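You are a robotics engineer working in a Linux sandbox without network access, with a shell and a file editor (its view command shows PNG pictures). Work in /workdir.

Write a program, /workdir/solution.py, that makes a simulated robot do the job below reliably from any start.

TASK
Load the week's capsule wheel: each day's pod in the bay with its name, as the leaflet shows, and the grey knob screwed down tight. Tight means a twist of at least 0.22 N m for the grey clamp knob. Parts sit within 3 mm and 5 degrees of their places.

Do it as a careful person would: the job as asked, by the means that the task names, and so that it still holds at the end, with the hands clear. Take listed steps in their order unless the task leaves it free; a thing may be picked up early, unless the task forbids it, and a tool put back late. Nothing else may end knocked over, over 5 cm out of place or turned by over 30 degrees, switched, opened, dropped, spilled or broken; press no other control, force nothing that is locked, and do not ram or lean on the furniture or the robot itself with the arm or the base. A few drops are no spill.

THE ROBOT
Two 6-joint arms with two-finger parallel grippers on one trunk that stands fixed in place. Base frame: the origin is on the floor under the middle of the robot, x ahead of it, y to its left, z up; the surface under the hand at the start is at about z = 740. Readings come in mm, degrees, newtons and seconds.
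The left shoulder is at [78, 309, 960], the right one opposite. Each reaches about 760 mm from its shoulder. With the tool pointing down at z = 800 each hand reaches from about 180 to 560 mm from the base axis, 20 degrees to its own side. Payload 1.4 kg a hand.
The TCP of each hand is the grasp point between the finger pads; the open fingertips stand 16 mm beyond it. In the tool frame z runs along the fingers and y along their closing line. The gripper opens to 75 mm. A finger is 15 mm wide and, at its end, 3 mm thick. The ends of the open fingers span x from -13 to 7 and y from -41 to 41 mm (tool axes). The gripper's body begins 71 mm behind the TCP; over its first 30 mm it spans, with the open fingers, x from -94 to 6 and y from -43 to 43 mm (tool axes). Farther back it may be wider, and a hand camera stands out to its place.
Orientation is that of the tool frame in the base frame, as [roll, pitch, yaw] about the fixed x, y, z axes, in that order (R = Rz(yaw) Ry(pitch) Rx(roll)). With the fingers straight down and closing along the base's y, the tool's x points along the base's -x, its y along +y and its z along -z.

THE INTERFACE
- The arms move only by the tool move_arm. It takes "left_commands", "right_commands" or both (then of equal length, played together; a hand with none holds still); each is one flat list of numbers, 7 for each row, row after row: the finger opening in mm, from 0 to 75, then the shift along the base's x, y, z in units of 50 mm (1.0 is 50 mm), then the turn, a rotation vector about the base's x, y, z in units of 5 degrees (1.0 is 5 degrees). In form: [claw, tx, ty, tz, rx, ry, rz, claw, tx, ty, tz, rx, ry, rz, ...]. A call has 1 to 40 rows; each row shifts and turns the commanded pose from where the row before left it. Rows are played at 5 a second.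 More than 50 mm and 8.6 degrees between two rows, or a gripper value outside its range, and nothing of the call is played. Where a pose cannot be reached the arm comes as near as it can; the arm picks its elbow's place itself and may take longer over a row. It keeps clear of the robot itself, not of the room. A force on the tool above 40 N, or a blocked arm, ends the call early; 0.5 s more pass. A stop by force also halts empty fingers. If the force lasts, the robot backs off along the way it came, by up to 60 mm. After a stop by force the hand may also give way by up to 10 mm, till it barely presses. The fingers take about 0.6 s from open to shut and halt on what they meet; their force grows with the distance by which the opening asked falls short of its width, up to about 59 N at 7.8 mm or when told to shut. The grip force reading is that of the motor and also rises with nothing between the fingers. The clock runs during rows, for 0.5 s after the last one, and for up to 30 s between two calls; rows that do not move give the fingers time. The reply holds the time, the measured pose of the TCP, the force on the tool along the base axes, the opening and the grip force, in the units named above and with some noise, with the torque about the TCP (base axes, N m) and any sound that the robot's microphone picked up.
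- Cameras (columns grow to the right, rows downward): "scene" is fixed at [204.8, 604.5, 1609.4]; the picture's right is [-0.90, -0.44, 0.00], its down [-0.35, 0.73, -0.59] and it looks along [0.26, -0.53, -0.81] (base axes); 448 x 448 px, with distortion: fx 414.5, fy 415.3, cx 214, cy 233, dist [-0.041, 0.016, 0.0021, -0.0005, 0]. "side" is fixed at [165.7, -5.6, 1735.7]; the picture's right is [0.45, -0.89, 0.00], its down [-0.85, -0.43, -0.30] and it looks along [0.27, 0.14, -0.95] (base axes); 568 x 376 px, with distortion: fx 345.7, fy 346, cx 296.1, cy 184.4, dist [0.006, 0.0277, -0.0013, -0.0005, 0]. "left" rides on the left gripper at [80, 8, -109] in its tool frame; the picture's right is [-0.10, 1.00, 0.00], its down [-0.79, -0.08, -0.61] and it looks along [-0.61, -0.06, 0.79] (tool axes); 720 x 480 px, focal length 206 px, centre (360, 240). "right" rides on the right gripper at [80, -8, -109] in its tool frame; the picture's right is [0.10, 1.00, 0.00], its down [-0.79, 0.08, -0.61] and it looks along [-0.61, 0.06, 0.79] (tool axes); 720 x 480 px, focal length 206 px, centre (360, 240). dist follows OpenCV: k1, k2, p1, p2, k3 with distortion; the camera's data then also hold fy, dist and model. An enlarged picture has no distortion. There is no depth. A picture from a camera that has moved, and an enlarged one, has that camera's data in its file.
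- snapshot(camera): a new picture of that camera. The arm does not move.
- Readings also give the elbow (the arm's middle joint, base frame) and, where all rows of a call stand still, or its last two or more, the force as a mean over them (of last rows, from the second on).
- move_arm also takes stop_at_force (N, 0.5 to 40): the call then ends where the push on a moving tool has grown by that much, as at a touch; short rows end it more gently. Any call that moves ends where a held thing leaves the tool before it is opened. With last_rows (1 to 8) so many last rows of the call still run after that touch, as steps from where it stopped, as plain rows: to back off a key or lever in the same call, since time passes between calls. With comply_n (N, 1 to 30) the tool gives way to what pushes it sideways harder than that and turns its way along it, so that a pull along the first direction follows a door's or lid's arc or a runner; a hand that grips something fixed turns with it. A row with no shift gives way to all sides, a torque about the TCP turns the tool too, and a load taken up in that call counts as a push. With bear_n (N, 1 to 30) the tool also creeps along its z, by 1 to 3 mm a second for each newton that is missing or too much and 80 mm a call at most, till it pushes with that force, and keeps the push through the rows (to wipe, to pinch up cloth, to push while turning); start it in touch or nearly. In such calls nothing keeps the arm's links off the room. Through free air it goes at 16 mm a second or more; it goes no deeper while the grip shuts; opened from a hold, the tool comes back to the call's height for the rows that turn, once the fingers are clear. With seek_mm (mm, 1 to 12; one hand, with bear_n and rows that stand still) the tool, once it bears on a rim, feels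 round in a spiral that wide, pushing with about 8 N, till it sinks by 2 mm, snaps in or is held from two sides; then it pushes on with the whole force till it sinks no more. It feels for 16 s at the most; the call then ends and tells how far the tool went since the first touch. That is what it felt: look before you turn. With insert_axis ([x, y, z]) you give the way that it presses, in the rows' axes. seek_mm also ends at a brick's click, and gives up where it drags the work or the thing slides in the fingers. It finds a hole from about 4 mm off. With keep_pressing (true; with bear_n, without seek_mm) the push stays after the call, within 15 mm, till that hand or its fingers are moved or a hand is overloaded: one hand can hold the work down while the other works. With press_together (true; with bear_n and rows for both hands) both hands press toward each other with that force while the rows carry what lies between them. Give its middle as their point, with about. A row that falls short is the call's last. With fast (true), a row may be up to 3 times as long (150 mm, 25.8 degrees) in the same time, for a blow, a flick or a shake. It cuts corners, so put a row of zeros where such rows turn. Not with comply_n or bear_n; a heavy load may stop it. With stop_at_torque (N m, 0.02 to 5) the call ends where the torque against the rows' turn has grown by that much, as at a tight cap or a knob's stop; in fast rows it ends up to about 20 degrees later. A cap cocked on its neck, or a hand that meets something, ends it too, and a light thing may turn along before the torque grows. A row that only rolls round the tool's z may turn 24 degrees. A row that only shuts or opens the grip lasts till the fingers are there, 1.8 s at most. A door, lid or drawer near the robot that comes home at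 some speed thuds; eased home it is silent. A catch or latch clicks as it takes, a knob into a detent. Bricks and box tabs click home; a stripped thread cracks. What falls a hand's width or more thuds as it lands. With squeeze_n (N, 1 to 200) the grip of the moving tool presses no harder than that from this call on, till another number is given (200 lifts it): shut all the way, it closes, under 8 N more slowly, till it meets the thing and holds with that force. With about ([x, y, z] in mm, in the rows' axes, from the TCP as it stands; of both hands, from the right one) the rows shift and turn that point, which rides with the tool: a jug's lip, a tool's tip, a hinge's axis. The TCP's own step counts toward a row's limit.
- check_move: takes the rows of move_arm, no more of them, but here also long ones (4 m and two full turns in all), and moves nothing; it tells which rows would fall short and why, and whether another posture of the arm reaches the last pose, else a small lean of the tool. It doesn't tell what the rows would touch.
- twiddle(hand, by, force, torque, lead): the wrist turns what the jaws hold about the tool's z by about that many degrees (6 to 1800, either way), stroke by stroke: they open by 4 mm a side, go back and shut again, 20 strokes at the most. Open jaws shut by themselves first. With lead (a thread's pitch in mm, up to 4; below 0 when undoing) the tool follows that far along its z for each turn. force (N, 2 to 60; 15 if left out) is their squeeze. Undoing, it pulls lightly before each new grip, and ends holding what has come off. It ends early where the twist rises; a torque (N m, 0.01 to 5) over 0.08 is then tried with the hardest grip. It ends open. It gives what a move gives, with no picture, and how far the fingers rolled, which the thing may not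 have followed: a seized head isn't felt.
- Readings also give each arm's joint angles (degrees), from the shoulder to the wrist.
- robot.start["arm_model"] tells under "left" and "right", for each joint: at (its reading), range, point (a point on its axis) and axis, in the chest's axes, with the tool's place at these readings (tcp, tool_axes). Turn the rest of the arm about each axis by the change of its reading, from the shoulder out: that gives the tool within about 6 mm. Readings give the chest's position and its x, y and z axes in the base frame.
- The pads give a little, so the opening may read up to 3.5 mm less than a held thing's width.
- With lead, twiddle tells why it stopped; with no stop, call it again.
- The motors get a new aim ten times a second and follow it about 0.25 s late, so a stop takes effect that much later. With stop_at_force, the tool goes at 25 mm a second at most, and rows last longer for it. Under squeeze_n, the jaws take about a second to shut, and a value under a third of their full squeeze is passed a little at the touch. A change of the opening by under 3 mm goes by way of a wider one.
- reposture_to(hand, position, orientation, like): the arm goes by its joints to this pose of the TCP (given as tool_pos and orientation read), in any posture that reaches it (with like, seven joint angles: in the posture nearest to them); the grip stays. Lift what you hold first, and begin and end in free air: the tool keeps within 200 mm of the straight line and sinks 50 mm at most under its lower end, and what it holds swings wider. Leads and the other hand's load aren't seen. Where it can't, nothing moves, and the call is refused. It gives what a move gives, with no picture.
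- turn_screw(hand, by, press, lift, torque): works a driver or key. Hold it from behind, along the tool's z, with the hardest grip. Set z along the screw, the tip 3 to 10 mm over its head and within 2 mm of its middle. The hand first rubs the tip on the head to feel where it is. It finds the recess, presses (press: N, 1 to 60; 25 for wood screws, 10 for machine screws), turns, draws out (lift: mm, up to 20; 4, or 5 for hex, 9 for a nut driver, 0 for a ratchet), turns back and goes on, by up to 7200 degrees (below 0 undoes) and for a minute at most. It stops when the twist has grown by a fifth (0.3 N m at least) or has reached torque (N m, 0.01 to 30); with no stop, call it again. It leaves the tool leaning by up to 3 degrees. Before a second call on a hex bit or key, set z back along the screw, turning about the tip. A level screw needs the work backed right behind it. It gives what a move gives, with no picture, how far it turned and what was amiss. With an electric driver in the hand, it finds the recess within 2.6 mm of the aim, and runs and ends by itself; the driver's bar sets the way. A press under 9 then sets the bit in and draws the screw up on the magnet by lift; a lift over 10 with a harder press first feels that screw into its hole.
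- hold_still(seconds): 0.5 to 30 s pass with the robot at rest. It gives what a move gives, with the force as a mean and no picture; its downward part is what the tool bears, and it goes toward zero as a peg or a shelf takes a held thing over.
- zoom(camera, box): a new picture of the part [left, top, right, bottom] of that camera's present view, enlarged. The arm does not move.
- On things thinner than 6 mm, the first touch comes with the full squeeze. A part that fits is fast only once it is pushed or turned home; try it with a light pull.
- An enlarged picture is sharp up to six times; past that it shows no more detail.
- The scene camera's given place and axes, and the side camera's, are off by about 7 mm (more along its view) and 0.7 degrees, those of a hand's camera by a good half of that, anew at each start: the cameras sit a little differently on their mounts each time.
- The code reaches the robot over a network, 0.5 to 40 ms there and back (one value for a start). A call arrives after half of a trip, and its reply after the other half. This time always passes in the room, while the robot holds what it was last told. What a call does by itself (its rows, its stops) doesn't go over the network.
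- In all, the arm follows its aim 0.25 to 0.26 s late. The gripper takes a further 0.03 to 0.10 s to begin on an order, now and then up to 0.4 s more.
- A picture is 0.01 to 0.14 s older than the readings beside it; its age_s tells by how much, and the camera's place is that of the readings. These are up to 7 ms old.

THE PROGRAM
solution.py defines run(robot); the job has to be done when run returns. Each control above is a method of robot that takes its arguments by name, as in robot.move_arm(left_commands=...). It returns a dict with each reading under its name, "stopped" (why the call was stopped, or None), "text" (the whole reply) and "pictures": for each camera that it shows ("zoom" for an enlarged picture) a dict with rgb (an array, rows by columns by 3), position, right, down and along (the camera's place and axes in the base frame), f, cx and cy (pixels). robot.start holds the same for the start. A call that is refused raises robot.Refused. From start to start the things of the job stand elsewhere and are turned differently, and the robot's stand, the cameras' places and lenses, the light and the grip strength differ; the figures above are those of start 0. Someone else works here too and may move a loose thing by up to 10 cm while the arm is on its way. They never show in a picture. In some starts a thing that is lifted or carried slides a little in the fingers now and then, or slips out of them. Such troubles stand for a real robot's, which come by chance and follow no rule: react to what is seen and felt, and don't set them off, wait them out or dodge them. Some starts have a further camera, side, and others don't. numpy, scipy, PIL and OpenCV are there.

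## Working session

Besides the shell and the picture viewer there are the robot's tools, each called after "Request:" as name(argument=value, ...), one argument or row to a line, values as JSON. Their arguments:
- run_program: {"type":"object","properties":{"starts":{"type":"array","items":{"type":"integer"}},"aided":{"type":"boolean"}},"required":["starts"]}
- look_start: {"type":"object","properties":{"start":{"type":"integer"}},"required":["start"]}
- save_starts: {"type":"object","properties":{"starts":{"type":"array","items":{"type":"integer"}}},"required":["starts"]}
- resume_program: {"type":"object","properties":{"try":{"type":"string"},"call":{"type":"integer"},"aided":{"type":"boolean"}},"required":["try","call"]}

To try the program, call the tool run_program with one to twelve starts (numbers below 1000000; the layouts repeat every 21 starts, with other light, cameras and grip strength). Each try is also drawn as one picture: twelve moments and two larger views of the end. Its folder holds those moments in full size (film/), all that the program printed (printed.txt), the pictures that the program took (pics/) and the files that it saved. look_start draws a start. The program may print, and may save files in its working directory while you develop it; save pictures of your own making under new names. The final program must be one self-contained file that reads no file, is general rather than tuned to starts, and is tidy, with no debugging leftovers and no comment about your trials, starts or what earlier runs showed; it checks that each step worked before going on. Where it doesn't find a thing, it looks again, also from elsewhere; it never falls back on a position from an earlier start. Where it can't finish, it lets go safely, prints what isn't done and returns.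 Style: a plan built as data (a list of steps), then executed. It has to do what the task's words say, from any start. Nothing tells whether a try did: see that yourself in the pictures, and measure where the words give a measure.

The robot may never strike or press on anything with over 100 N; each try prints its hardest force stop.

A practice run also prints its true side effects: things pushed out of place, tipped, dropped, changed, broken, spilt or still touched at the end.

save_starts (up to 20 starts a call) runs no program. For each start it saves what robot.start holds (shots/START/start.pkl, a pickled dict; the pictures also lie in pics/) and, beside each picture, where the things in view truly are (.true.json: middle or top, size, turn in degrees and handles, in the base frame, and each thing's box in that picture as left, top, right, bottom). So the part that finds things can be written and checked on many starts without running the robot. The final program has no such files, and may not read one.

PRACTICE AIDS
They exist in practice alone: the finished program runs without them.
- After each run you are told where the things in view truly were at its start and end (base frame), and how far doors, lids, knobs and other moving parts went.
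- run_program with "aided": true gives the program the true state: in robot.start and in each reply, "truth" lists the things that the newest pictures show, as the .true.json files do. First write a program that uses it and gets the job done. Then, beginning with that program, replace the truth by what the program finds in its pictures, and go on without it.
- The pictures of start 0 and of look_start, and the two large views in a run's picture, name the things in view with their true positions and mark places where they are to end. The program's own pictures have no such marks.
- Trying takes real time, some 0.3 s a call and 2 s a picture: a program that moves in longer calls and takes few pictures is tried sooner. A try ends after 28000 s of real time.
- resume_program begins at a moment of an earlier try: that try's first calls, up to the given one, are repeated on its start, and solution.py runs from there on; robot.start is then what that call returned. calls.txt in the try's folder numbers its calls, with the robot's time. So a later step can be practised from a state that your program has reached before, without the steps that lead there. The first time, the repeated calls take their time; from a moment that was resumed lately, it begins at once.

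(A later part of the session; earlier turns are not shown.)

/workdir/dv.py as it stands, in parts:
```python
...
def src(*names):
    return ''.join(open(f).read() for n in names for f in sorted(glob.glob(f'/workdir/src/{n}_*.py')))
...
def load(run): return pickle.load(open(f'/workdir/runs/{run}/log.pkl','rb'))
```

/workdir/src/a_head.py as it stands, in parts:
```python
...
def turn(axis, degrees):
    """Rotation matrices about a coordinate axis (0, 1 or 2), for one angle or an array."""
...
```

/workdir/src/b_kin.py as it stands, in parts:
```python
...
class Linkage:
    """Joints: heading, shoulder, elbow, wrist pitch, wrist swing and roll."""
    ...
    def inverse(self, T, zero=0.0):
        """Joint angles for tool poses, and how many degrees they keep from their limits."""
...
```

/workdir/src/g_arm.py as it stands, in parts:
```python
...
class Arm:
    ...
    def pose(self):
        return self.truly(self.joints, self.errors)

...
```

```bash
cd /workdir; cat exp/base1.py exp/e6.py exp/e7.py exp/e8.py; cat mk.py dv.py; cat t_plan.py
```

```text
import pickle,time,os
np.set_printoptions(precision=2,suppress=True,linewidth=160)
DOWN=np.diag([-1.,1,-1])
LOGF=open('log.txt','w')
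def log(*a): print(*a,file=LOGF,flush=True)
def truth(r,name): return next((t for t in r.get('truth',[]) if name in t['name']),None)
N=[0]
def draw(v,items,tag):
    im=v.rgb.astype(np.uint8).copy()
    for T,E in items:
        for u in v.pixels(apply(T,E.points)): cv2.circle(im,tuple(int(round(a*16)) for a in u),12,(0,255,255),-1,cv2.LINE_AA,4)
    N[0]+=1; cv2.imwrite(f'o{N[0]:03d}_{tag}.jpg',im[:,:,::-1])
def see_wheel(arm,others=(),wide=False,held=None):
    v=arm.zoom(np.r_[ring(125 if wide else 105,10,12)]); T=inv(arm.camera); B=arm.blockers()+[(s.moved(T),2) for s in list(others)+POST]
    if held: B+=[(s.moved(inv(arm.mount)@held[1]),2) for s in held[0].solids]
    if wide: T=best_shift(v,T,wheel_edges(inv(T)[:3,3]).seen(v,T,B)[::2],grid(36,1.5),1.2)
    f=fit_edges(v,T,wheel_edges,B,[20,20,20,8,8,8],(8,6,4,3,2,1.5,1.2) if wide else (4,3,2,1.5,1.2))
    log('wheel',round(f.share,2),f.count,gap(np.eye(4),arm.camera@f.pose))
    draw(v,[(f.pose,wheel_edges(inv(f.pose)[:3,3]).seen(v,f.pose,B))],'wheel')
    if f.share>.6: arm.learn(f)
    return f
def see_part(arm,part,T,spread,others=(),reach=(6,4,3,2,1.5,1.2),shift=0):
    v=arm.zoom(apply(T,part.cloud*1.4)); C=inv(arm.camera); B=arm.blockers()+[(s.moved(C),1) for s in others]; G=C@T
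    if shift: G=best_shift(v,G,part.edges(inv(G)[:3,3]).seen(v,G,B),grid(shift,1),.7)
    f=fit_edges(v,G,part.edges,B,spread,reach)
    draw(v,[(f.pose,part.edges(inv(f.pose)[:3,3]).seen(v,f.pose,B))],'part')
    log('part',round(f.share,2),f.count,gap(T,arm.camera@f.pose))
    return arm.camera@f.pose
def travel(arm,T,lift=8):
    up=np.array([0,-lift,0,lift,0,0]); a,b=arm.joints,arm.joints_for(T)
    cl=lambda q:np.clip(q,arm.linkage.limits[:,0]+1,arm.linkage.limits[:,1]-1)
    r=arm.follow([cl(a+up),cl(b+up),arm.led(b)],38)
    if r: log('STOP',r)
def state(arm,tag,T=None):
    log(tag,'miss',gap(T,arm.pose) if T is not None else '','lead',gap(arm.read,arm.aim)[:3],'F',arm.reading('contact_force'),arm.reading('moment'),'w',arm.width,arm.reading('finger_force'),arm.reply['stopped'],'t',arm.reply['clock'],[l for l in arm.reply['text'].split('\n') if 'sound' in l or 'hear' in l])
def setup(robot):
    W=np.r_[truth(robot.start,'pod wheel')['centre'][:2],752.]; arms=[Arm(robot,h) for h in('left','right')]
    for a,s in zip(arms,(1,-1)):
        a.find_fingers(); a.base=pose(-W)
        travel(a,pose(np.array([280,s*440,1050])-W,turn(2,-s*35)@turn(1,-40)@DOWN),0)
    parts=[]
    for i,c in enumerate('red orange yellow green blue purple pink'.split()):
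        p=Pod(c,i,0,0,0); t=next(t for t in robot.start['truth'] if c in t['name'] and 'pod' in t['name']); p.pose=pose(t['centre']-W,turn(2,t['yaw']-90)); parts.append(p)
    k=Knob(); k.pose=pose(truth(robot.start,'knob')['centre']-W-[0,0,11]); parts.append(k)
    return W,arms,parts
def retruth(arm,part,W):
    r=arm.robot.snapshot(camera=arm.side); key='knob' if isinstance(part,Knob) else part.name.split()[0]
    t=next((t for t in r['truth'] if key in t['name'] and ('pod' in t['name'] or 'knob' in t['name'])),None)
    if t: part.pose=pose(t['centre']-W-[0,0,11*(key=='knob')],turn(2,t['yaw']-90 if key!='knob' else 0))
    return t
def pick(arms,part,parts,W):
    obs=FURNITURE+[so.moved(o.pose) for o in parts if o is not part for so in o.solids]
    for _ in range(2):
        t=Planner(arms,part,obs).route()[0]; arm=t.arm; g=part.grips.poses[t.grip]; w=part.grips.widths[t.grip]; old=part.pose
        arm.claw=float(opening_for(w,9)); tool=part.pose@g; H=shifted(tool,HOVER*way_in(tool)); travel(arm,H); state(arm,'hover',H); arm.settle(H,1.5); state(arm,'hover',H)
        retruth(arm,part,W)
        if norm(gap(old,part.pose))<4: break
    part.pose=see_part(arm,part,part.pose,[10,10,4,1.5,1.5,6 if isinstance(part,Pod) else .01],shift=20)
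    tool=part.pose@g; arm.glide(shifted(tool,20*way_in(tool))); arm.glide(tool,8); state(arm,'down',tool); arm.settle(tool,1); state(arm,'down',tool)
    arm.set_claw(0); state(arm,'shut',tool)
    arm.glide(shifted(tool,HOVER*UP)); state(arm,'lifted')
    held=inv(arm.pose)@see_part(arm,part,arm.pose@inv(g),[4,4,4,4,4,4 if isinstance(part,Pod) else .01]); log('held',gap(inv(g),held))
    return t,held
def run(robot):
    W,arms,parts=setup(robot)
    for a in arms: see_wheel(a,wide=True)
    a=arms[0]; log(robot.check_move(left_commands=[75,0,0,0,0,0,0])['text'])
    part=parts[0]; t,held=pick(arms,part,parts,W); arm=t.arm; goal=part.goal
    T=shifted(goal@inv(held),36*UP); travel(arm,T); arm.settle(T)
    see_wheel(arm,wide=True,held=(part,held))
    for off in ([1.5,0,0],[-1.5,0,0],[0,2,0],[3,0,0],[-3,0,0],[0,3.5,0],[0,0,3],[0,0,6],[0,0,0]):
        held=inv(arm.pose)@see_part(arm,part,arm.pose@held,[3]*6,reach=(3,2,1.5,1.2))
        G=goal@pose((off[0],off[1],0),turn(2,off[2])); T=shifted(G@inv(held),12*UP); arm.glide(T,6); arm.settle(T); see_wheel(arm,held=(part,held))
        pre=gap(np.eye(4),inv(goal)@arm.pose@held)
        arm.nudge(np.r_[0,0,-pre[2]-6,0,0,0],4); post=gap(np.eye(4),inv(goal)@arm.pose@held)
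        see_wheel(arm,held=(part,held)); P=see_part(arm,part,arm.pose@held,[3]*6,reach=(3,2,1.5,1.2),others=[FURNITURE[3]])
        log('>>',off,'pre',pre,'post',post,'seen',gap(np.eye(4),inv(goal)@P),arm.reading('contact_force'))
        for k in range(3):
            e=gap(P,goal)
            if e[2]>-3: break
            arm.nudge(e*[1.5,1.5,0,0,0,1.3],3); see_wheel(arm,held=(part,held)); P=see_part(arm,part,arm.pose@held,[3]*6,reach=(3,2,1.5,1.2),others=[FURNITURE[3]])
            log('>>   drag',gap(np.eye(4),inv(goal)@P))
        if off!=[0,0,0]: arm.glide(shifted(T,24*UP),6)
    arm.set_claw(48); arm.glide(shifted(T,40*UP)); part.pose=goal; done=[so.moved(goal) for so in part.solids]
    part=parts[-1]; t,held=pick(arms,part,parts,W); arm=t.arm; log('knob',t.final,tilt_of(arm.pose))
    sym=lambda h:h
    def goal_now(h):
        P=arm.pose@h; return pose((0,0,STUD_TOP),turn(2,heading_of(t.target)))@inv(h)
    T=shifted(goal_now(held),20*UP); travel(arm,T); arm.settle(T); see_wheel(arm,done,wide=True,held=(part,held))
    held=inv(arm.pose)@see_part(arm,part,arm.pose@held,[3,3,3,3,3,.01],reach=(3,2,1.5,1.2))
    T=shifted(goal_now(held),5*UP); arm.glide(T,5); arm.settle(T); see_wheel(arm,done,held=(part,held)); arm.settle(T,.7)
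    def kn(tag):
        P=arm.pose@held; log('>>',tag,P[:3,3],round(tilt_of(P),1),round(heading_of(P)),arm.reading('contact_force'),arm.reading('moment'),arm.width,arm.reply['stopped'],arm.reply['text'].split('\n')[-1][:80] if 'chest' not in arm.reply['text'].split('\n')[-1] else '')
    kn('over')
    for k in range(5): arm.nudge(np.r_[0,0,-3,0,0,0]); kn('down')
    see_wheel(arm,done,held=(part,held)); P=see_part(arm,part,arm.pose@held,[3,3,3,3,3,.01],reach=(3,2,1.5,1.2)); log('>> seen',P[:3,3],tilt_of(P))
    draw(View(robot.snapshot(camera='scene')['pictures']['scene']),[],'scene')
    def rot(deg,**o):
        c=pose(apply(arm.aim@held,[0,0,0])); n=int(abs(deg)/7.5)+1
        arm.play([c@pose(rotation=turn(2,deg*i/n))@inv(c)@arm.aim for i in range(1,n+1)],**o)
    log([ (d,round(float(arm.room(pose(rotation=turn(2,d))@arm.pose)))) for d in range(-120,121,20)])
    for s in range(8):
        rot(-30); kn('turn'); rot(-30); kn('turn')
        arm.set_claw(50); kn('open'); rot(60); kn('back')
        see_wheel(arm,done+[so.moved(arm.pose@held) for so in part.solids]); P=see_part(arm,part,pose((0,0,P[2,3])),[3,3,5,3,3,.01],reach=(4,3,2,1.5,1.2)); log('>> seen',P[:3,3],tilt_of(P))
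        arm.glide(pose(P[:3,3],turn(2,heading_of(arm.pose@held)))@inv(held),5); arm.set_claw(0); arm.nudge(np.r_[0,0,-5,0,0,0]); kn('shut')
    arm.set_claw(50); arm.glide(shifted(arm.pose,50*UP))
def run(robot):
    W,arms,parts=setup(robot); a=arms[0]; out=[]; rng=np.random.default_rng(0)
    see_wheel(a,wide=True)
    offs=rng.uniform(-2,2,(7,2)); offs[:2]=0
    for ci,T in enumerate((pose([-50,10,75],turn(2,60)@DOWN),pose([20,30,75],turn(2,-20)@turn(1,-25)@DOWN))):
        travel(a,shifted(T,20*UP)); see_wheel(a,wide=True)
        J=lambda d:a.joints_for(shifted(T,d))
        top,low=J(22*UP),J(0*UP); Jx,Jy=J([1,0,0])-low,J([0,1,0])-low; FK=a.linkage.forward
        for mode in ('slow','fast','dither1','dither2','shoulder'):
            for o in offs:
                q=low+Jx*o[0]+Jy*o[1]; qt=q+top-low
                a.follow([qt],12,still=0)
                if mode=='slow': a.follow([q],3)
                if mode=='fast': a.follow([q],12)
                A=np.array([.6,.9,1.1,1.2,1,1])*[1,1,-1,1,1,1]
                if mode=='dither1': a.play([FK(q+(qt-q)*h+A*s) for h,s in zip([.7,.4,.2,0,0,0,0,0,0],[1.2,-1.2,1,-.8,.6,-.45,.3,-.15,0])])
                if mode=='dither2': a.play([FK(q+(qt-q)*h+A*s) for h,s in zip([.8,.6,.4,.2,0,0,0,0,0,0,0,0,0],[1,1,-.8,-.8,.6,.6,-.45,-.45,.3,.3,-.2,-.2,0])])
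                if mode=='shoulder':
                    B=np.array([1,0,-2,0,1.5,1.5]); a.follow([qt+B],12,still=0); a.follow([q],3)
                v=a.zoom(ring(105,10,12)); G=inv(a.camera); f=fit_edges(v,G,wheel_edges,a.blockers(),[20,20,20,8,8,8],(4,3,2,1.5,1.2))
                out.append(dict(c=ci,mode=mode,o=o,q=q,qr=a.joints,T=T,model=a.pose,true=inv(f.pose)@inv(a.mount),share=f.share))
    pickle.dump(out,open('log.pkl','wb'))
def run(robot):
    W,arms,parts=setup(robot)
    for a in arms: see_wheel(a,wide=True)
    part=parts[-1]; t,held=pick(arms,part,parts,W); arm=t.arm; log('>> knob',t.final,tilt_of(arm.pose)); done=[]
    if not t.final: return
    span=[d for d in range(-180,181,5) if arm.room(pose((0,0,56),turn(2,d))@inv(held))>8]; log('>> span',span[0],span[-1]); h0=min(span[-1],np.mean(span)+45)
    G=lambda h=h0,z=STUD_TOP:pose((0,0,z),turn(2,h))@inv(held)
    T=shifted(G(),25*UP); travel(arm,T); see_wheel(arm,done,wide=True,held=(part,held))
    def inhand(): return inv(arm.pose)@see_part(arm,part,arm.pose@held,[3,3,3,3,3,.01],reach=(3,2,1.5,1.2))
    held=inhand(); lead=None
    def kn(tag):
        P=arm.pose@held; last=arm.reply['text'].split('\n')[-1]; log('>>',tag,P[:3,3],round(tilt_of(P),1),round(heading_of(P)),arm.reading('contact_force'),arm.reading('moment'),arm.width,last[:120] if 'chest' not in last else '')
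    for k in range(6):
        lead=arm.lower(G(z=STUD_TOP+3.5),25,lead); see_wheel(arm,done,held=(part,held)); kn('low')
        if norm((arm.pose@held)[:2,3])<.8: break
    for k in range(3): arm.nudge(np.r_[0,0,-4,0,0,0],3); kn('down')
    see_wheel(arm,done,held=(part,held)); held=inhand(); kn('seen')
    z=(arm.pose@held)[2,3]
    def rot(a,b,z,**o):
        path=np.array([arm.joints_for(G(h,z)) for h in np.linspace(a,b,int(abs(a-b)/8)+2)]); d=np.gradient(path,axis=0)
        arm.follow(path+np.tanh(d/.3)*arm.DRAG,20,**o)
    for s in range(10):
        for k in range(3): rot(h0-30*k,h0-30*k-30,z-7); kn('turn')
        see_wheel(arm,done,held=(part,held)); held=inhand(); kn('seen'); z=(arm.pose@held)[2,3]
        if s<2:
            arm.nudge(np.r_[0,0,14,0,0,0],3); kn('pull'); 
            if (arm.pose@held)[2,3]>z+4: log('>> not engaged'); arm.nudge(np.r_[0,0,-14,0,0,0],3); kn('again')
            else: arm.nudge(np.r_[0,0,-8,0,0,0],3)
        arm.set_claw(52); kn('open'); rot(h0-90,h0,z); kn('back'); arm.set_claw(0); kn('shut')
    draw(View(robot.zoom(camera='scene',box=[100,100,348,348])['pictures']['zoom']),[],'scene')
    arm.set_claw(50); arm.glide(shifted(arm.pose,50*UP))
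import sys
from dv import src
open('/workdir/solution.py','w').write(src(*sys.argv[1].split(','))+''.join(open(f'/workdir/exp/{f}.py').read() for f in sys.argv[2:]))
import pickle,sys,os,glob,json
def src(*names):
    return ''.join(open(f).read() for n in names for f in sorted(glob.glob(f'/workdir/src/{n}_*.py')))
import numpy as np, cv2
np.set_printoptions(precision=2,suppress=True,linewidth=170)
def tile(ims,out,cols=3,h=None):
    if h: ims=[cv2.resize(i,(int(i.shape[1]*h/i.shape[0]),h),interpolation=cv2.INTER_AREA if h<i.shape[0] else cv2.INTER_CUBIC) for i in ims]
    H=max(i.shape[0] for i in ims);W=max(i.shape[1] for i in ims)
    M=np.zeros(((len(ims)+cols-1)//cols*H,min(cols,len(ims))*W,3),np.uint8)
    for k,i in enumerate(ims): M[k//cols*H:k//cols*H+i.shape[0],k%cols*W:k%cols*W+i.shape[1]]=i
    cv2.imwrite(out,M[:,:,::-1])
def load(run): return pickle.load(open(f'/workdir/runs/{run}/log.pkl','rb'))
from dv import *
exec(src('a','b','c','e','f','h'))
import time
DAYS=[('MON','red'),('TUE','orange'),('WED','yellow'),('THU','green'),('FRI','blue'),('SAT','purple'),('SUN','pink')]
class A:
    def __init__(s,d,h,W):
        s.side=h;s.L=Linkage(d['arm_model'][h],np.array(d['chest position']));s.W=W
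        p=d['pictures'][h];T=pose(d[h+'_tool_pos'],Rotation.from_euler('xyz',d[h+'_orientation'],degrees=True).as_matrix());s.mount=inv(T)@View(p).stated
    def room(s,T): return s.L.inverse(shifted(T,s.W))[1]
WH={0:(550,110),15:(500,110),17:(550,160)}
for s in (map(int,sys.argv[1:]) if sys.argv[1:] else range(21)):
    d=pickle.load(open(f'shots/{s}/start.pkl','rb'));T={}
    for f in glob.glob(f'shots/{s}/pics/*.true.json'):
        for t in json.load(open(f))['things']:
            if 'shirt' in t['name'] or 'cloth' in t['name'] or 'bag' in t['name'] or 'mat' in t['name']: continue
            T[t['name'].split()[0]]=t
    W=np.r_[T['pod']['centre'][:2] if 'pod' in T else WH[s],752.]
    arms=[A(d,h,W) for h in('left','right')]; parts=[]
    for i,(n,c) in enumerate(DAYS):
        p=Pod(n,i,0,0,0);t=T[c];p.pose=pose(t['centre']-W,turn(2,t['yaw']-90)@turn(1,90 if t['tilt']>60 else 0))
        if 0<t['tilt']<60:p.pose[2,3]=14
        parts.append(p)
    k=Knob();k.pose=pose(T['grey']['centre']-W-[0,0,11]);parts.append(k)
    out=[];t0=time.time()
    for p in parts:
        obs=FURNITURE+[so.moved(o.pose) for o in parts if o is not p for so in o.solids]
        r=Planner(arms,p,obs).route(); txt=p.name[:3]+':';at=p.pose
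        for t in r:
            g=p.grips.poses[t.grip]; txt+=f"{t.arm.side[0]}{int(p.grips.widths[t.grip])}/{int(round(180-tilt_of(at@g)))}"+(f"lean{int(round(tilt_of(t.target)))}" if t.final and tilt_of(t.target)>1 else '')+'>';at=t.target
        out.append(txt[:-1] if r else txt+'NONE!!'); p.pose=p.goal
    print(s,W[:2].astype(int),' '.join(out),round(time.time()-t0))
```

```bash
cd /workdir; cat cal3.py; cat exp/e3.py exp/e4.py exp/e5.py; ls runs runs/013* runs/007_start4 shots/0 2>/dev/null| head -80
```

```text
from dv import *
exec(src('a','b','c','e'))
from cal1 import overlay
P=dict(lo=32.45,sh=13.2,d=20.,h=14.,rh=1.2,rv=2.5,b=0.5,rb=1.2)
def pod_edges(eye,P=P,inner=True):
    C=np.array([(P['d'],-P['lo']),(P['d'],P['lo']),(-P['d'],P['sh']),(-P['d'],-P['sh'])])
    C=np.c_[C,np.zeros(4)]; up=np.array([0,0,1.])
    T=unit(np.roll(C,-1,0)-C); N=np.cross(T,up); parts=[]
    def add(a,b,n1,n2,r,n,inset,sh=0):
        t=unit(b-a); pts=np.linspace(a+t*inset,b-t*inset,n)-r*(n1+n2)/(1+n1@n2)-sh; ray=unit(eye-pts.mean(0)); f1,f2=n1@ray,n2@ray
        if f1*f2<0:
            o=unit(np.cross(t,ray)); o*=np.sign(o@(n1+n2)); parts.append(Edges(pts+r*o,t,o,OUTLINE))
        elif inner and min(f1,f2)>0.25: parts.append(Edges(pts+r*unit(n1+n2),t,n2-n1,EITHER)[::2])
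    for i,n in enumerate((28,19,10,19)):
        for s in(1,-1): add(C[i]+s*P['h']*up,C[(i+1)%4]+s*P['h']*up,s*up,N[i],P['rh'] if s>0 else P['rb'],n,5,(s<0)*P['b']*N[i])
        add(C[i]-P['h']*up,C[i]+10*up,N[i-1],N[i],P['rv'],11,2.5,P['b']*(N[i-1]+N[i])/(1+N[i-1]@N[i]))
    return Edges.join(parts)
HUES={'red':(3,14,.45),'orange':(25,10,.52),'yellow':(50,12,.5),'green':(130,30,.3),'blue':(218,14,.45),'purple':(272,24,.3),'pink':(330,19,.18)}
def mask_of(v,white,col):
    hsv=cv2.cvtColor(cv2.GaussianBlur(v.rgb,(0,0),1)/np.float32(white*255),cv2.COLOR_RGB2HSV); h,w,s=HUES[col]
    return ((np.abs((hsv[...,0]-h+180)%360-180)<w)&(hsv[...,1]>s)&(hsv[...,2]>.1)).astype(np.uint8)
def attitudes():
    out=[];cost=[]
    slant=90+180/7
    for face,tilts in((np.eye(3),(0,10,20,30)),(turn(1,90),(0,15)),(turn(1,-90),(0,)),(turn(1,90)@turn(2,slant),(0,15))):
        for t in tilts:
            for d in (np.arange(0,360,30 if t>15 else 45) if t else [0]):
                out.append(turn(2,np.arange(0,360,5))@turn(2,d)@turn(1,t)@turn(2,-d)@face); cost+= [0.15*(t>0)+0.15*(face[2,2]<.5)]*72
    return np.concatenate(out),np.array(cost)
ATT,ACOST=attitudes()
CORN=np.array([(x,s*y,z) for x,y in((18.3,29.8),(-18.3,12.1)) for s in(1,-1) for z in(12.3,-12.3)])
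def guesses(v,C,contour,D):
    rays=v.rays(contour); mid=unit(rays.mean(0)); B=Rotation.align_vectors([mid],[[0,0,1]])[0].as_matrix()
    f=rays@B; f=f[:,:2]/f[:,2:]*D; U=ring(1,0,36)[:,:2]; h=(f@U.T).max(0)
    R=B.T@C[:3,:3].T@ATT; q=CORN@R.transpose(0,2,1); m=((q[...,:2]/(1+q[...,2:]/D))@U.T).max(1)+1.7
    K=np.eye(36)-U@U.T/18; hk=h@K; mk=m@K; s=(mk@hk)/(mk*mk).sum(1); r=np.sqrt(((hk-s[:,None]*mk)**2).mean(1))
    sh=(h-s[:,None]*m)@U/18; pos=np.c_[sh,np.full(len(s),D)]/s[:,None]@B.T
    T=pose(pos,B@R); cost=r+ACOST+3*np.abs(np.log(s)); out=[]
    for i in np.argsort(cost)[:400]:
        if all(norm(gap(T[i],t)[3:])>22 for t,_ in out): out.append((T[i],cost[i]))
        if len(out)==5: break
    return out
def white_of(v,Wc):
    q=apply(inv(v.stated),Wc+np.r_[ring(85,-14,40),ring(55,-14,30)]); c=v.colours(v.pixels(q[v.shows(q)])); c=c[(c.max(1)<250)&(c.min(1)>.6*c.max(1))]; c=c[c.sum(1)>np.median(c.sum(1))]; w=np.median(c,0); return w/w.max()
if __name__=='__main__':
    out=[];ims=[]
    for r in('007_start4','007_start19','007_start6','007_start8'):
        tr={t['name']:t for t in pickle.load(open(f'runs/{r}/truth.pkl','rb'))}; L=load(r); white={}
        for e in L:
            v=View(e['pic'])
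            if e['tag']=='over':
                if e['cam'] in('left','right'): white[e['cam']]=white_of(v,np.array(tr['pod wheel']['centre']))
                continue
            if 'pod' not in e['tag']: continue
            m=mask_of(v,white[e['cam']],e['tag'].split()[0]); cs=cv2.findContours(m,cv2.RETR_EXTERNAL,cv2.CHAIN_APPROX_SIMPLE)[0]
            if not cs: continue
            c=cv2.convexHull(max(cs,key=cv2.contourArea))[:,0]; ray=v.stated[:3,:3]@v.rays(c.mean(0)); D=(760-v.stated[2,3])/ray[2]
            res=[]
            for T,cost in guesses(v,v.stated,c,D):
                f=fit_edges(v,T,pod_edges,[],[10,10,10,6,6,6],(4,3,2,1.5,1.2)); res.append((f.share,cost,f))
            b=max(res,key=lambda a:a[0]-.1*a[1]); f=b[2]; W=v.stated@f.pose; t=tr[e['tag']]
            print(r[4:],e['tag'][:6],[(round(float(a),2),round(float(b),1)) for a,b,_ in res],W[:3,3]-t['centre'],round((heading_of(W)-t['yaw']+90+180)%360-180),round(tilt_of(W)),t['tilt'])
            ims.append(overlay(v,f.pose,pod_edges(inv(f.pose)[:3,3]),col=(0,255,255))[60:420,160:560])
            if f.share>.75: out.append((v,f.pose))
    keys=['lo','sh','h','rh','rv']
    for it in range(5):
        H=np.zeros((len(keys),)*2);g=np.zeros(len(keys));new=[];ms=[]
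        for v,T in out:
            T=fit_edges(v,T,pod_edges,[],[20,20,20,8,8,8],(1.5,1.2)).pose; new.append((v,T))
            eye=inv(T)[:3,3]; E=pod_edges(eye)
            found,n,w=match_edges(v,E,T,1.5,0.15); u=v.pixels(apply(T,E.points)); m=((found-u)*n).sum(1)
            J=[((v.pixels(apply(T@nudged(np.eye(4),d*.01),E.points))-u)*n).sum(1)*100 for d in np.eye(6)]
            for k in keys:
                G2=dict(P);G2[k]+=.001
                J.append(((v.pixels(apply(T,pod_edges(eye,G2).points))-u)*n).sum(1)*1000)
            J=np.array(J).T; w=w/(1+(m/1.0)**2)**2; A=J.T@(J*w[:,None]); b=J.T@(w*m); ms.append(np.median(np.abs(m)))
            K=A[6:,:6]@np.linalg.inv(A[:6,:6]); H+=A[6:,6:]-K@A[:6,6:]; g+=b[6:]-K@b[:6]
        out=new
        for k,x in zip(keys,np.linalg.solve(H,g)): P[k]+=x
        print({k:round(float(x),2) for k,x in P.items()},np.mean(ms))
    tile(ims[::2],'v/a.png',7,250)
def run(robot):
    W,arms,parts=setup(robot)
    for a in arms: see_wheel(a,wide=True); draw(a.snapshot(),[],'wide')
    for part,off in zip(parts[:2],((0,0,0),(0,0,0))):
        for _ in range(3):
            t,held=pick(arms,part,parts,W); arm=t.arm
            done=[so.moved(o.pose) for o in parts if o.placed for so in o.solids]
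            goal=t.target
            if not t.final:
                T=shifted(goal@inv(held),30*UP); travel(arm,T); arm.settle(T,1.5); see_wheel(arm,done,wide=True,held=(part,held))
                T=shifted(goal@inv(held),-1*UP); arm.glide(T,5); state(arm,'stand',T); arm.set_claw(70); state(arm,'open',T); arm.glide(shifted(T,45*UP)); part.pose=see_part(arm,part,goal,[5,5,3,1,1,5])
                travel(arm,pose(np.array([280,440*(1 if arm.side=='left' else -1),1050])-W,turn(2,-35*(1 if arm.side=='left' else -1))@turn(1,-40)@DOWN))
                continue
            T=shifted(goal@inv(held),36*UP); travel(arm,T); arm.settle(T); state(arm,'high',T)
            see_wheel(arm,done,wide=True,held=(part,held)); held=inv(arm.pose)@see_part(arm,part,arm.pose@held,[3]*6,reach=(3,2,1.5,1.2))
            for k in range(3):
                T=shifted(goal@inv(held),12*UP); arm.glide(T,6); state(arm,'low',T); arm.settle(T,.3); state(arm,'low',T)
                see_wheel(arm,done,held=(part,held)); log('err',gap(T,arm.pose))
            T=shifted(goal@inv(held),-2*UP); arm.glide(T,4); state(arm,'in',T); see_wheel(arm,done,held=(part,held)); P=see_part(arm,part,arm.pose@held,[3]*6,reach=(3,2,1.5,1.2),others=[FURNITURE[3]]); log('seat',gap(goal,P))
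            if part is parts[1]:
                d=goal[:3,1]*1.0
                for k in range(4):
                    arm.play([shifted(arm.aim,d*3)],still=2); state(arm,'side',T)
                see_wheel(arm,done,held=(part,held))
                arm.play([shifted(arm.aim,-d*12)],still=2); state(arm,'back',T)
                for k in range(4):
                    arm.play([shifted(arm.aim,-4*UP)],still=2); state(arm,'press',T)
                arm.play([shifted(arm.aim,16*UP)],still=2); state(arm,'back',T)
            arm.set_claw(48); state(arm,'open',T); arm.glide(shifted(T,40*UP)); part.pose=goal; part.placed=True
            P=see_part(arm,part,goal,[3]*6,reach=(3,2,1.5,1.2),others=[FURNITURE[3]]); see_wheel(arm,done+[so.moved(goal) for so in part.solids]); log('final',gap(goal,P),retruth(arm,part,W)); part.pose=goal
            break
    # a stop by force on the board
    arm=arms[0]; T=pose([-60,150,30],DOWN); T=pose([40,130,40],DOWN); arm.claw=0; travel(arm,T); arm.settle(T)
    aim0=arm.aim; arm.glide(shifted(T,-50*UP),5,stop_at_force=8); state(arm,'touch',T); log(arm.reply['text'])
    arm.play([],still=3); state(arm,'after',T)
    for k in range(4): arm.play([shifted(arm.aim,5*UP)]); state(arm,'up',T)
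def run(robot):
    a=Arm(robot,'left'); L=a.linkage; out=[]
    for T in (pose([470,160,830],turn(2,20)@DOWN),pose([600,100,830],turn(2,-20)@turn(1,-30)@turn(2,70)@DOWN)):
        q0=L.inverse(T)[0]; a.follow([q0],38); log('q0',q0)
        for k in range(5): log('after travel',a.joints-q0); a.reply=robot.hold_still(seconds=.5)
        sg=np.array([1,1,-1,1,1,1.]); d=0
        for step in [.15]*10+[-.15]*20+[.15]*10:
            d+=step; a.play([L.forward(q0+sg*d)],still=0); out.append(np.r_[a.reply['clock'],d,(a.joints-q0)*sg])
        for step in (2,-2,-1,1,.5,-.5,-.3,.3):
            d+=step; a.play([L.forward(q0+sg*d)],still=0); out.append(np.r_[a.reply['clock'],d,(a.joints-q0)*sg])
            for k in range(4): a.reply=robot.hold_still(seconds=.5); out.append(np.r_[a.reply['clock'],d,(a.joints-q0)*sg])
    np.save('out.npy',np.array(out))
def run(robot):
    W,arms,parts=setup(robot); a=arms[0]; out=[]
    see_wheel(a,wide=True)
    T=pose([-50,20,90],turn(2,0)@DOWN); travel(a,T); see_wheel(a,wide=True); aim0=a.aim; d=np.zeros(3)
    def rec():
        v=a.zoom(ring(105,10,12)); G=inv(a.camera); f=fit_edges(v,G,wheel_edges,a.blockers(),[20,20,20,8,8,8],(4,3,2,1.5,1.2))
        out.append(dict(aim=a.aim,read=a.read,q=a.reading('joint angles'),elbow=a.reading('elbow'),stated=v.stated,true=inv(f.pose)@inv(a.mount),share=f.share,t=a.reply['clock']))
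    rec()
    for ax in range(3):
        for step in [.7]*8+[-.7]*14+[2]*3:
            d[ax]+=step; a.play([shifted(aim0,d)],still=0); rec()
    pickle.dump(out,open('log.pkl','wb'))
runs:
002_start1
004_start9
005_start9
006_start30
006_start51
006_start9
007_start19
007_start4
007_start6
007_start8
008_start5
008_start6
009_start5
009_start6
010_start6
011_start6
012_start5
012_start6
013_start6
013_start9

runs/007_start4:
calls.txt
film.png
log.pkl
printed.txt
solution.py
truth.pkl

runs/013_start6:
calls.txt
film
film.png
log.txt
o001_wheel.jpg
o002_wheel.jpg
o003_part.jpg
o004_part.jpg
o005_wheel.jpg
o006_part.jpg
o007_wheel.jpg
o008_wheel.jpg
o009_wheel.jpg
o010_wheel.jpg
o011_wheel.jpg
o012_part.jpg
o013_wheel.jpg
o014_part.jpg
o015_wheel.jpg
o016_part.jpg
o017_wheel.jpg
o018_part.jpg
o019_wheel.jpg
o020_part.jpg
o021_wheel.jpg
o022_part.jpg
o023_wheel.jpg
o024_part.jpg
o025_wheel.jpg
o026_part.jpg
o027_wheel.jpg
o028_part.jpg
o029_wheel.jpg
o030_part.jpg
o031_wheel.jpg
o032_part.jpg
o033_scene.jpg
pics
printed.txt
solution.py

runs/013_start9:
calls.txt
film
film.png
log.txt
o001_wheel.jpg
o002_wheel.jpg
o003_part.jpg
```

View /workdir/start0/pics/000_scene.png

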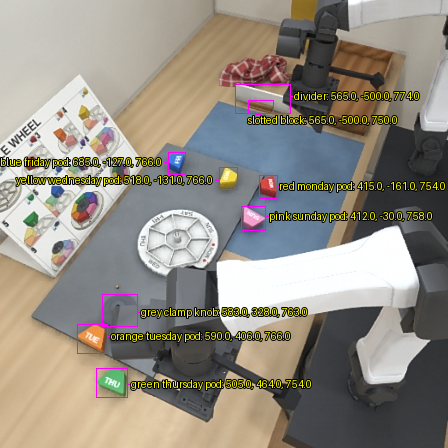

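View /workdir/v/a.png

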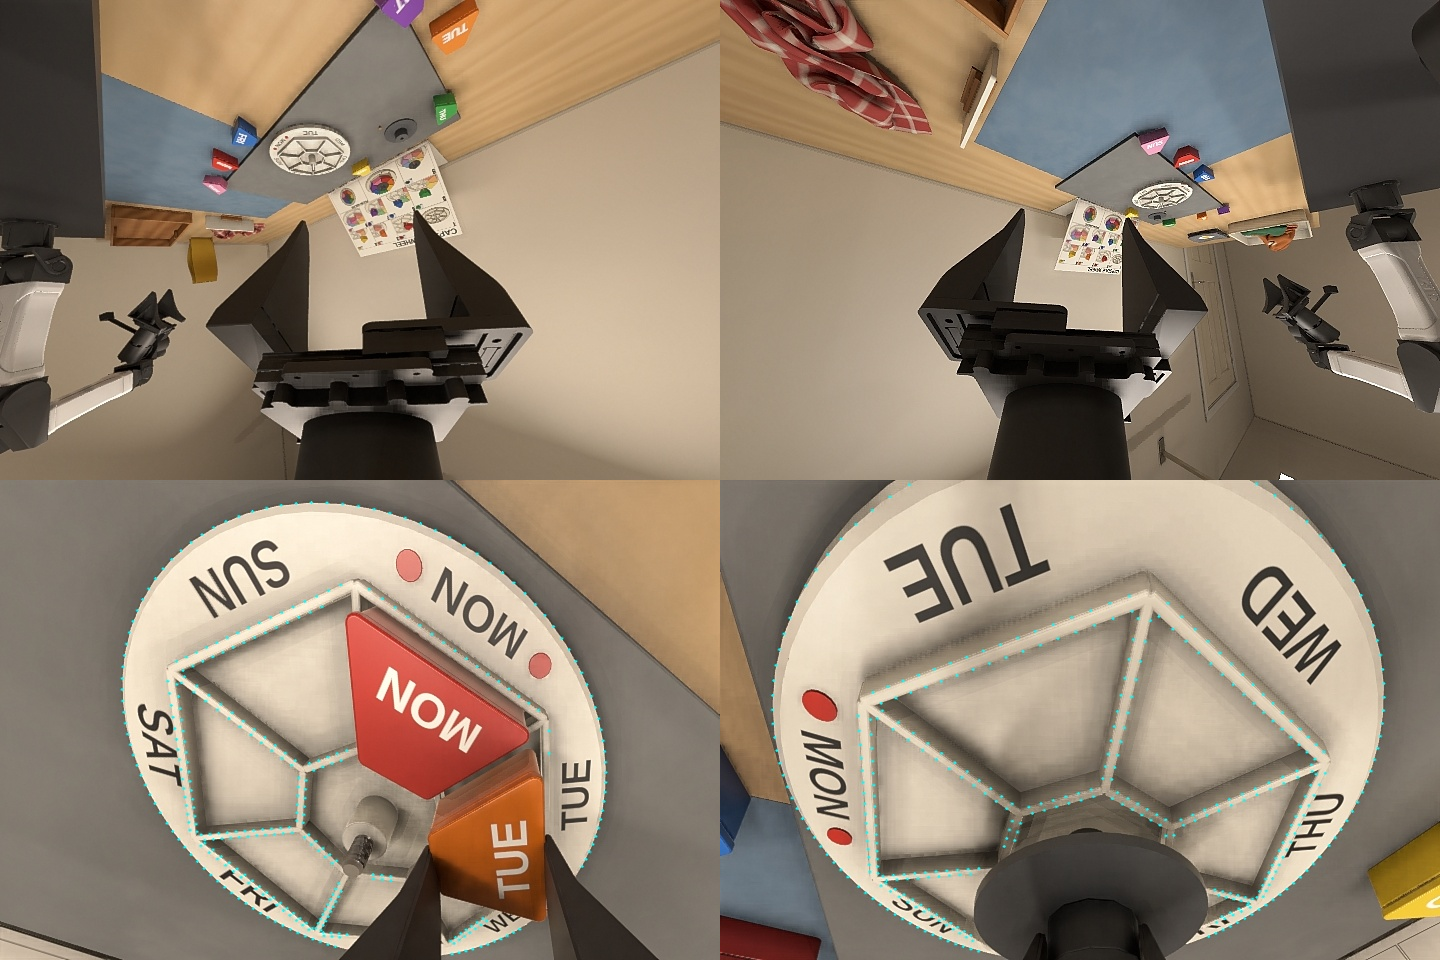

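```bash
cd /workdir; python - <<'E'
import json,glob,collections
names=collections.Counter()
for f in glob.glob('shots/*/pics/*scene*.true.json'):
    for t in json.load(open(f))['things']: names[t['name']]+=1
print(names)
print(json.load(open(glob.glob('shots/0/pics/*scene*.true.json')[0]))['things'][:3])
E
python - <<'E'
from dv import *
exec(src('a','b'))
d=pickle.load(open('shots/0/start.pkl','rb'))
L=Linkage(d['arm_model']['left'],np.array(d['chest position'])); print(L.limits,L.base,L.upper,L.fore,L.neck,L.tool)
DOWN=np.diag([-1.,1,-1])
for x,y,z,h,p in [(280,440,1050,-35,40),(290,430,1040,-35,30),(300,430,1060,-35,30),(340,130,1040,-5,25),(400,470,1000,-70,15),(300,400,1000,15,5),(450,250,1020,-20,25)]:
    print((x,y,z,h,p),L.inverse(pose((x,y,z),turn(2,h)@turn(1,-p)@DOWN)))
E
cat runs/013_start9/log.txt | cut -c1-170 | sed -n 1,50p
```

```text
Counter({'red monday pod': 21, 'orange tuesday pod': 21, 'yellow wednesday pod': 21, 'green thursday pod': 21, 'blue friday pod': 21, 'purple saturday pod': 21, 'pink sunday pod': 21, 'grey clamp knob': 21, 'pod wheel': 18, 'dark work board': 12, 'divider': 12, 'slotted block': 9, 'green t-shirt': 4})
[{'name': 'red monday pod', 'centre': [415.0, -161.0, 754.0], 'size': [65.0, 40.0, 28.0], 'yaw': -62.0, 'tilt': 0, 'foot_top_z': [740.0, 768.0], 'box': [259, 175, 277, 198]}, {'name': 'orange tuesday pod', 'centre': [590.0, 406.0, 766.0], 'size': [65.0, 40.0, 28.0], 'yaw': 178.0, 'tilt': 0, 'foot_top_z': [752.0, 780.0], 'box': [77, 324, 107, 353]}, {'name': 'yellow wednesday pod', 'centre': [518.0, -131.0, 766.0], 'size': [65.0, 40.0, 28.0], 'yaw': 98.0, 'tilt': 0, 'foot_top_z': [752.0, 780.0], 'box': [219, 167, 237, 189]}]
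[[-110.    110.  ]
 [ -88.    118.  ]
 [  23.77  175.  ]
 [ -88.     88.  ]
 [ -88.     88.  ]
 [-118.    118.  ]] [ 60.  300.  959.9] 263.994772675521 252.21919038804327 74.0029050187539 [ 43.97   0.06 166.29]
(280, 440, 1050, -35, 40) (array([48.67, -6.57, 97.24, 84.05, 39.71, 81.76]), np.float64(3.9521219392526916))
(290, 430, 1040, -35, 30) (array([38.91, -6.39, 97.15, 80.15, 28.71, 71.57]), np.float64(7.845976241254249))
(300, 430, 1060, -35, 30) (array([37.5 , -3.78, 90.11, 83.82, 28.48, 69.99]), np.float64(4.181684707661361))
(340, 130, 1040, -5, 25) (array([-33.84,   1.35,  90.06,  66.37, -11.76, -26.52]), np.float64(21.631564146062004))
(400, 470, 1000, -70, 15) (array([26.65, 25.79, 66.92, 89.06, 14.9 , 96.88]), np.float64(-1.0637027164818988))
(300, 400, 1000, 15, 5) (array([21.84,  2.42, 96.9 , 75.71,  0.59,  6.81]), np.float64(12.288532761277494))
(450, 250, 1020, -20, 25) (array([-6.26, 14.05, 80.44, 61.15,  5.76, 12.49]), np.float64(26.853965697253045))
wheel 0.93 555 [ 8.61 -9.21  8.22 -2.66  0.08  1.38]
wheel 0.79 441 [-19.76  10.81  -7.89   0.21   1.11   1.67]
hover miss [ 1.75  0.46  3.9  -0.27 -0.37 -0.13] lead [-0.18 -0.77 -5.58] F [8.8 4.3 0. ] [-0.06  0.11 -0.03] w 48.1 0.0 None t 9.9 []
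hover miss [-3.44 -0.63 -6.   -0.2   0.76  0.21] lead [ 3.29 -1.33  4.45] F [-13.5  -5.1   0.1] [ 0.13 -0.06 -0.02] w 48.1 0.0 None t 12.5 []
part 0.88 147 [ 0.02 -3.4  -3.75 -0.83  0.34 -0.  ]
down miss [ 0.43  0.34  2.41  0.16 -0.02  0.11] lead [ 0.9  -1.7  -0.41] F [-1.2 -0.6  0.5] [ 0.03  0.02 -0.04] w 48.1 0.1 None t 15.2 []
down miss [ 0.43  0.34  2.41  0.16 -0.02  0.11] lead [ 0.9  -1.7  -0.41] F [-1.2 -0.6  0.5] [ 0.03  0.02 -0.04] w 48.1 0.1 None t 15.2 []
shut miss [ 0.12  0.05  0.19 -0.11 -0.1   0.01] lead [ 1.2  -1.4   1.79] F [-1.7 -0.3  0. ] [ 0.   -0.02  0.05] w 30.4 56.0 None t 16.6 []
lifted miss  lead [ 2.04 -0.49  5.57] F [-6.8 -2.8 -2.5] [ 0.04 -0.06  0.02] w 30.4 56.2 None t 18.1 []
part 0.87 106 [ 0.16 -0.25  0.1   0.07  0.24 -0.  ]
held [-0.12 -0.28 -0.06 -0.12  0.21  0.04]
>> knob True 160.86469066913085
>> span -115 70
wheel 0.99 404 [-3.83 -3.68 -3.2  -0.73  0.47 -0.21]
part 0.77 94 [-0.29 -0.15  0.23 -0.11  0.25  0.  ]
wheel 0.97 373 [ 0.37  1.92 -0.02 -0.07  0.04  0.26]
>> low [-2.3  -0.02 58.44] 0.5 22 [-1.9  0.6  0.3] [0.03 0.   0.03] 30.4 
wheel 0.97 371 [ 0.21 -0.28  0.05 -0.01 -0.05 -0.01]
>> low [ 0.29 -0.66 59.74] 0.3 23 [ 0.3 -0.3  0.8] [0.05 0.03 0.04] 30.4 
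>> down [ 0.16 -0.17 54.74] 0.2 23 [ 0.1 -0.5  0.9] [0.05 0.02 0.05] 30.4 
>> down [ 0.32 -0.5  51.06] 0.3 23 [ 9.5 -3.1 -0.1] [0.03 0.07 0.02] 30.4 
>> down [-0.09  0.23 48.98] 0.1 23 [-2.   0.2  0.9] [0.18 0.23 0.02] 30.4 
wheel 0.97 377 [-0.26  0.21  0.03  0.03  0.02  0.08]
part 0.68 83 [ 0.2   0.15 -0.23  0.01  0.06 -0.  ]
>> seen [ 0.34  0.2  48.76] 0.1 23 [-2.   0.2  0.9] [0.18 0.23 0.02] 30.4 
>> turn [ 0.5  -0.35 48.4 ] 0.1 -7 [ 0.4 -1.7  2.1] [-0.07 -0.01  0.07] 30.4 
>> turn [ 0.07 -0.51 48.26] 0.3 -37 [-2.8 -0.4  2.4] [0.04 0.06 0.04] 30.4 
>> turn [ 0.02 -1.03 48.18] 0.3 -67 [-4.2  0.3  2. ] [0.05 0.   0.03] 30.3 
wheel 0.96 379 [-0.27 -0.77 -0.27 -0.22  0.04 -0.3 ]
part 0.78 95 [ 0.01  0.03 -0.13 -0.54 -0.36  0.  ]
>> seen [ 0.26 -0.38 48.28] 0.8 -67 [-4.2  0.3  2. ] [0.05 0.   0.03] 30.3 
>> pull [-1.87  0.23 50.05] 0.8 -67 [-4.2 -0.7 -2.2] [-0.1  -0.05  0.05] 30.3 
>> open [-1.89  0.12 49.45] 0.8 -68 [-0.9  0.1  1.4] [-0.05  0.11  0.02] 52.2 
>> back [ 1.69  0.03 50.19] 0.2 22 [-3.   1.1 -0.4] [ 0.01 -0.02 -0.02] 52.2 
>> shut [ 0.25  2.02 50.14] 0.6 23 [-2.7  0.7 -0.6] [ 0.03  0.02 -0.06] 30.5 
>> turn [ 1.43  1.11 49.76] 0.6 -7 [ 0.  -0.7  1. ] [-0.06 -0.01  0.06] 30.5 
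>> turn [ 0.83 -0.44 49.2 ] 0.4 -37 [-2.2  0.4  3.4] [0.14 0.   0.07] 30.5 
>> turn [-0.27 -1.92 49.66] 0.2 -68 [-5.1 -1.4  1.8] [ 0.13 -0.15  0.08] 30.5 
wheel 0.95 377 [-2.43  0.49  0.16 -0.08  0.18 -0.29]
part 0.78 96 [-1.74  2.07 -1.47 -0.6  -0.05 -0.  ]
>> seen [ 0.2  -0.34 48.35] 0.8 -67 [-5.1 -1.4  1.8] [ 0.13 -0.15  0.08] 30.5 
>> pull [-1.31  0.96 49.7 ] 0.5 -68 [-6.6  1.3  0.2] [-0.02 -0.11  0.  ] 30.5 
>> open [-1.08  0.55 47.88] 0.6 -68 [-2.5 -0.7 -0.1] [0.02 0.06 0.01] 51.6 
>> back [ 1.31 -0.19 48.81] 0.2 23 [-13.6   4.1  -0.4] [-0.07 -0.13 -0.02] 51.6 
>> shut [-0.27  2.05 49.81] 0.5 23 [-0.7  2.   0.3] [-0.02 -0.01 -0.04] 30.6 
>> turn [ 0.59  1.81 49.5 ] 0.5 -7 [ 1.3 -1.   2.9] [0.09 0.06 0.06] 30.6 
>> turn [ 0.38  0.23 49.19] 0.4 -37 [-4.3 -0.1  2.9] [ 0.02 -0.28  0.07] 30.6 
>> turn [-0.13 -1.19 49.33] 0.4 -67 [-6.  -0.9  2.1] [ 0.16 -0.29  0.08] 30.6 
wheel 0.94 370 [-1.62  0.7   0.05 -0.06 -0.12 -1.06]
part 0.79 99 [-1.32  1.54 -1.5  -0.6  -0.08 -0.  ]
```

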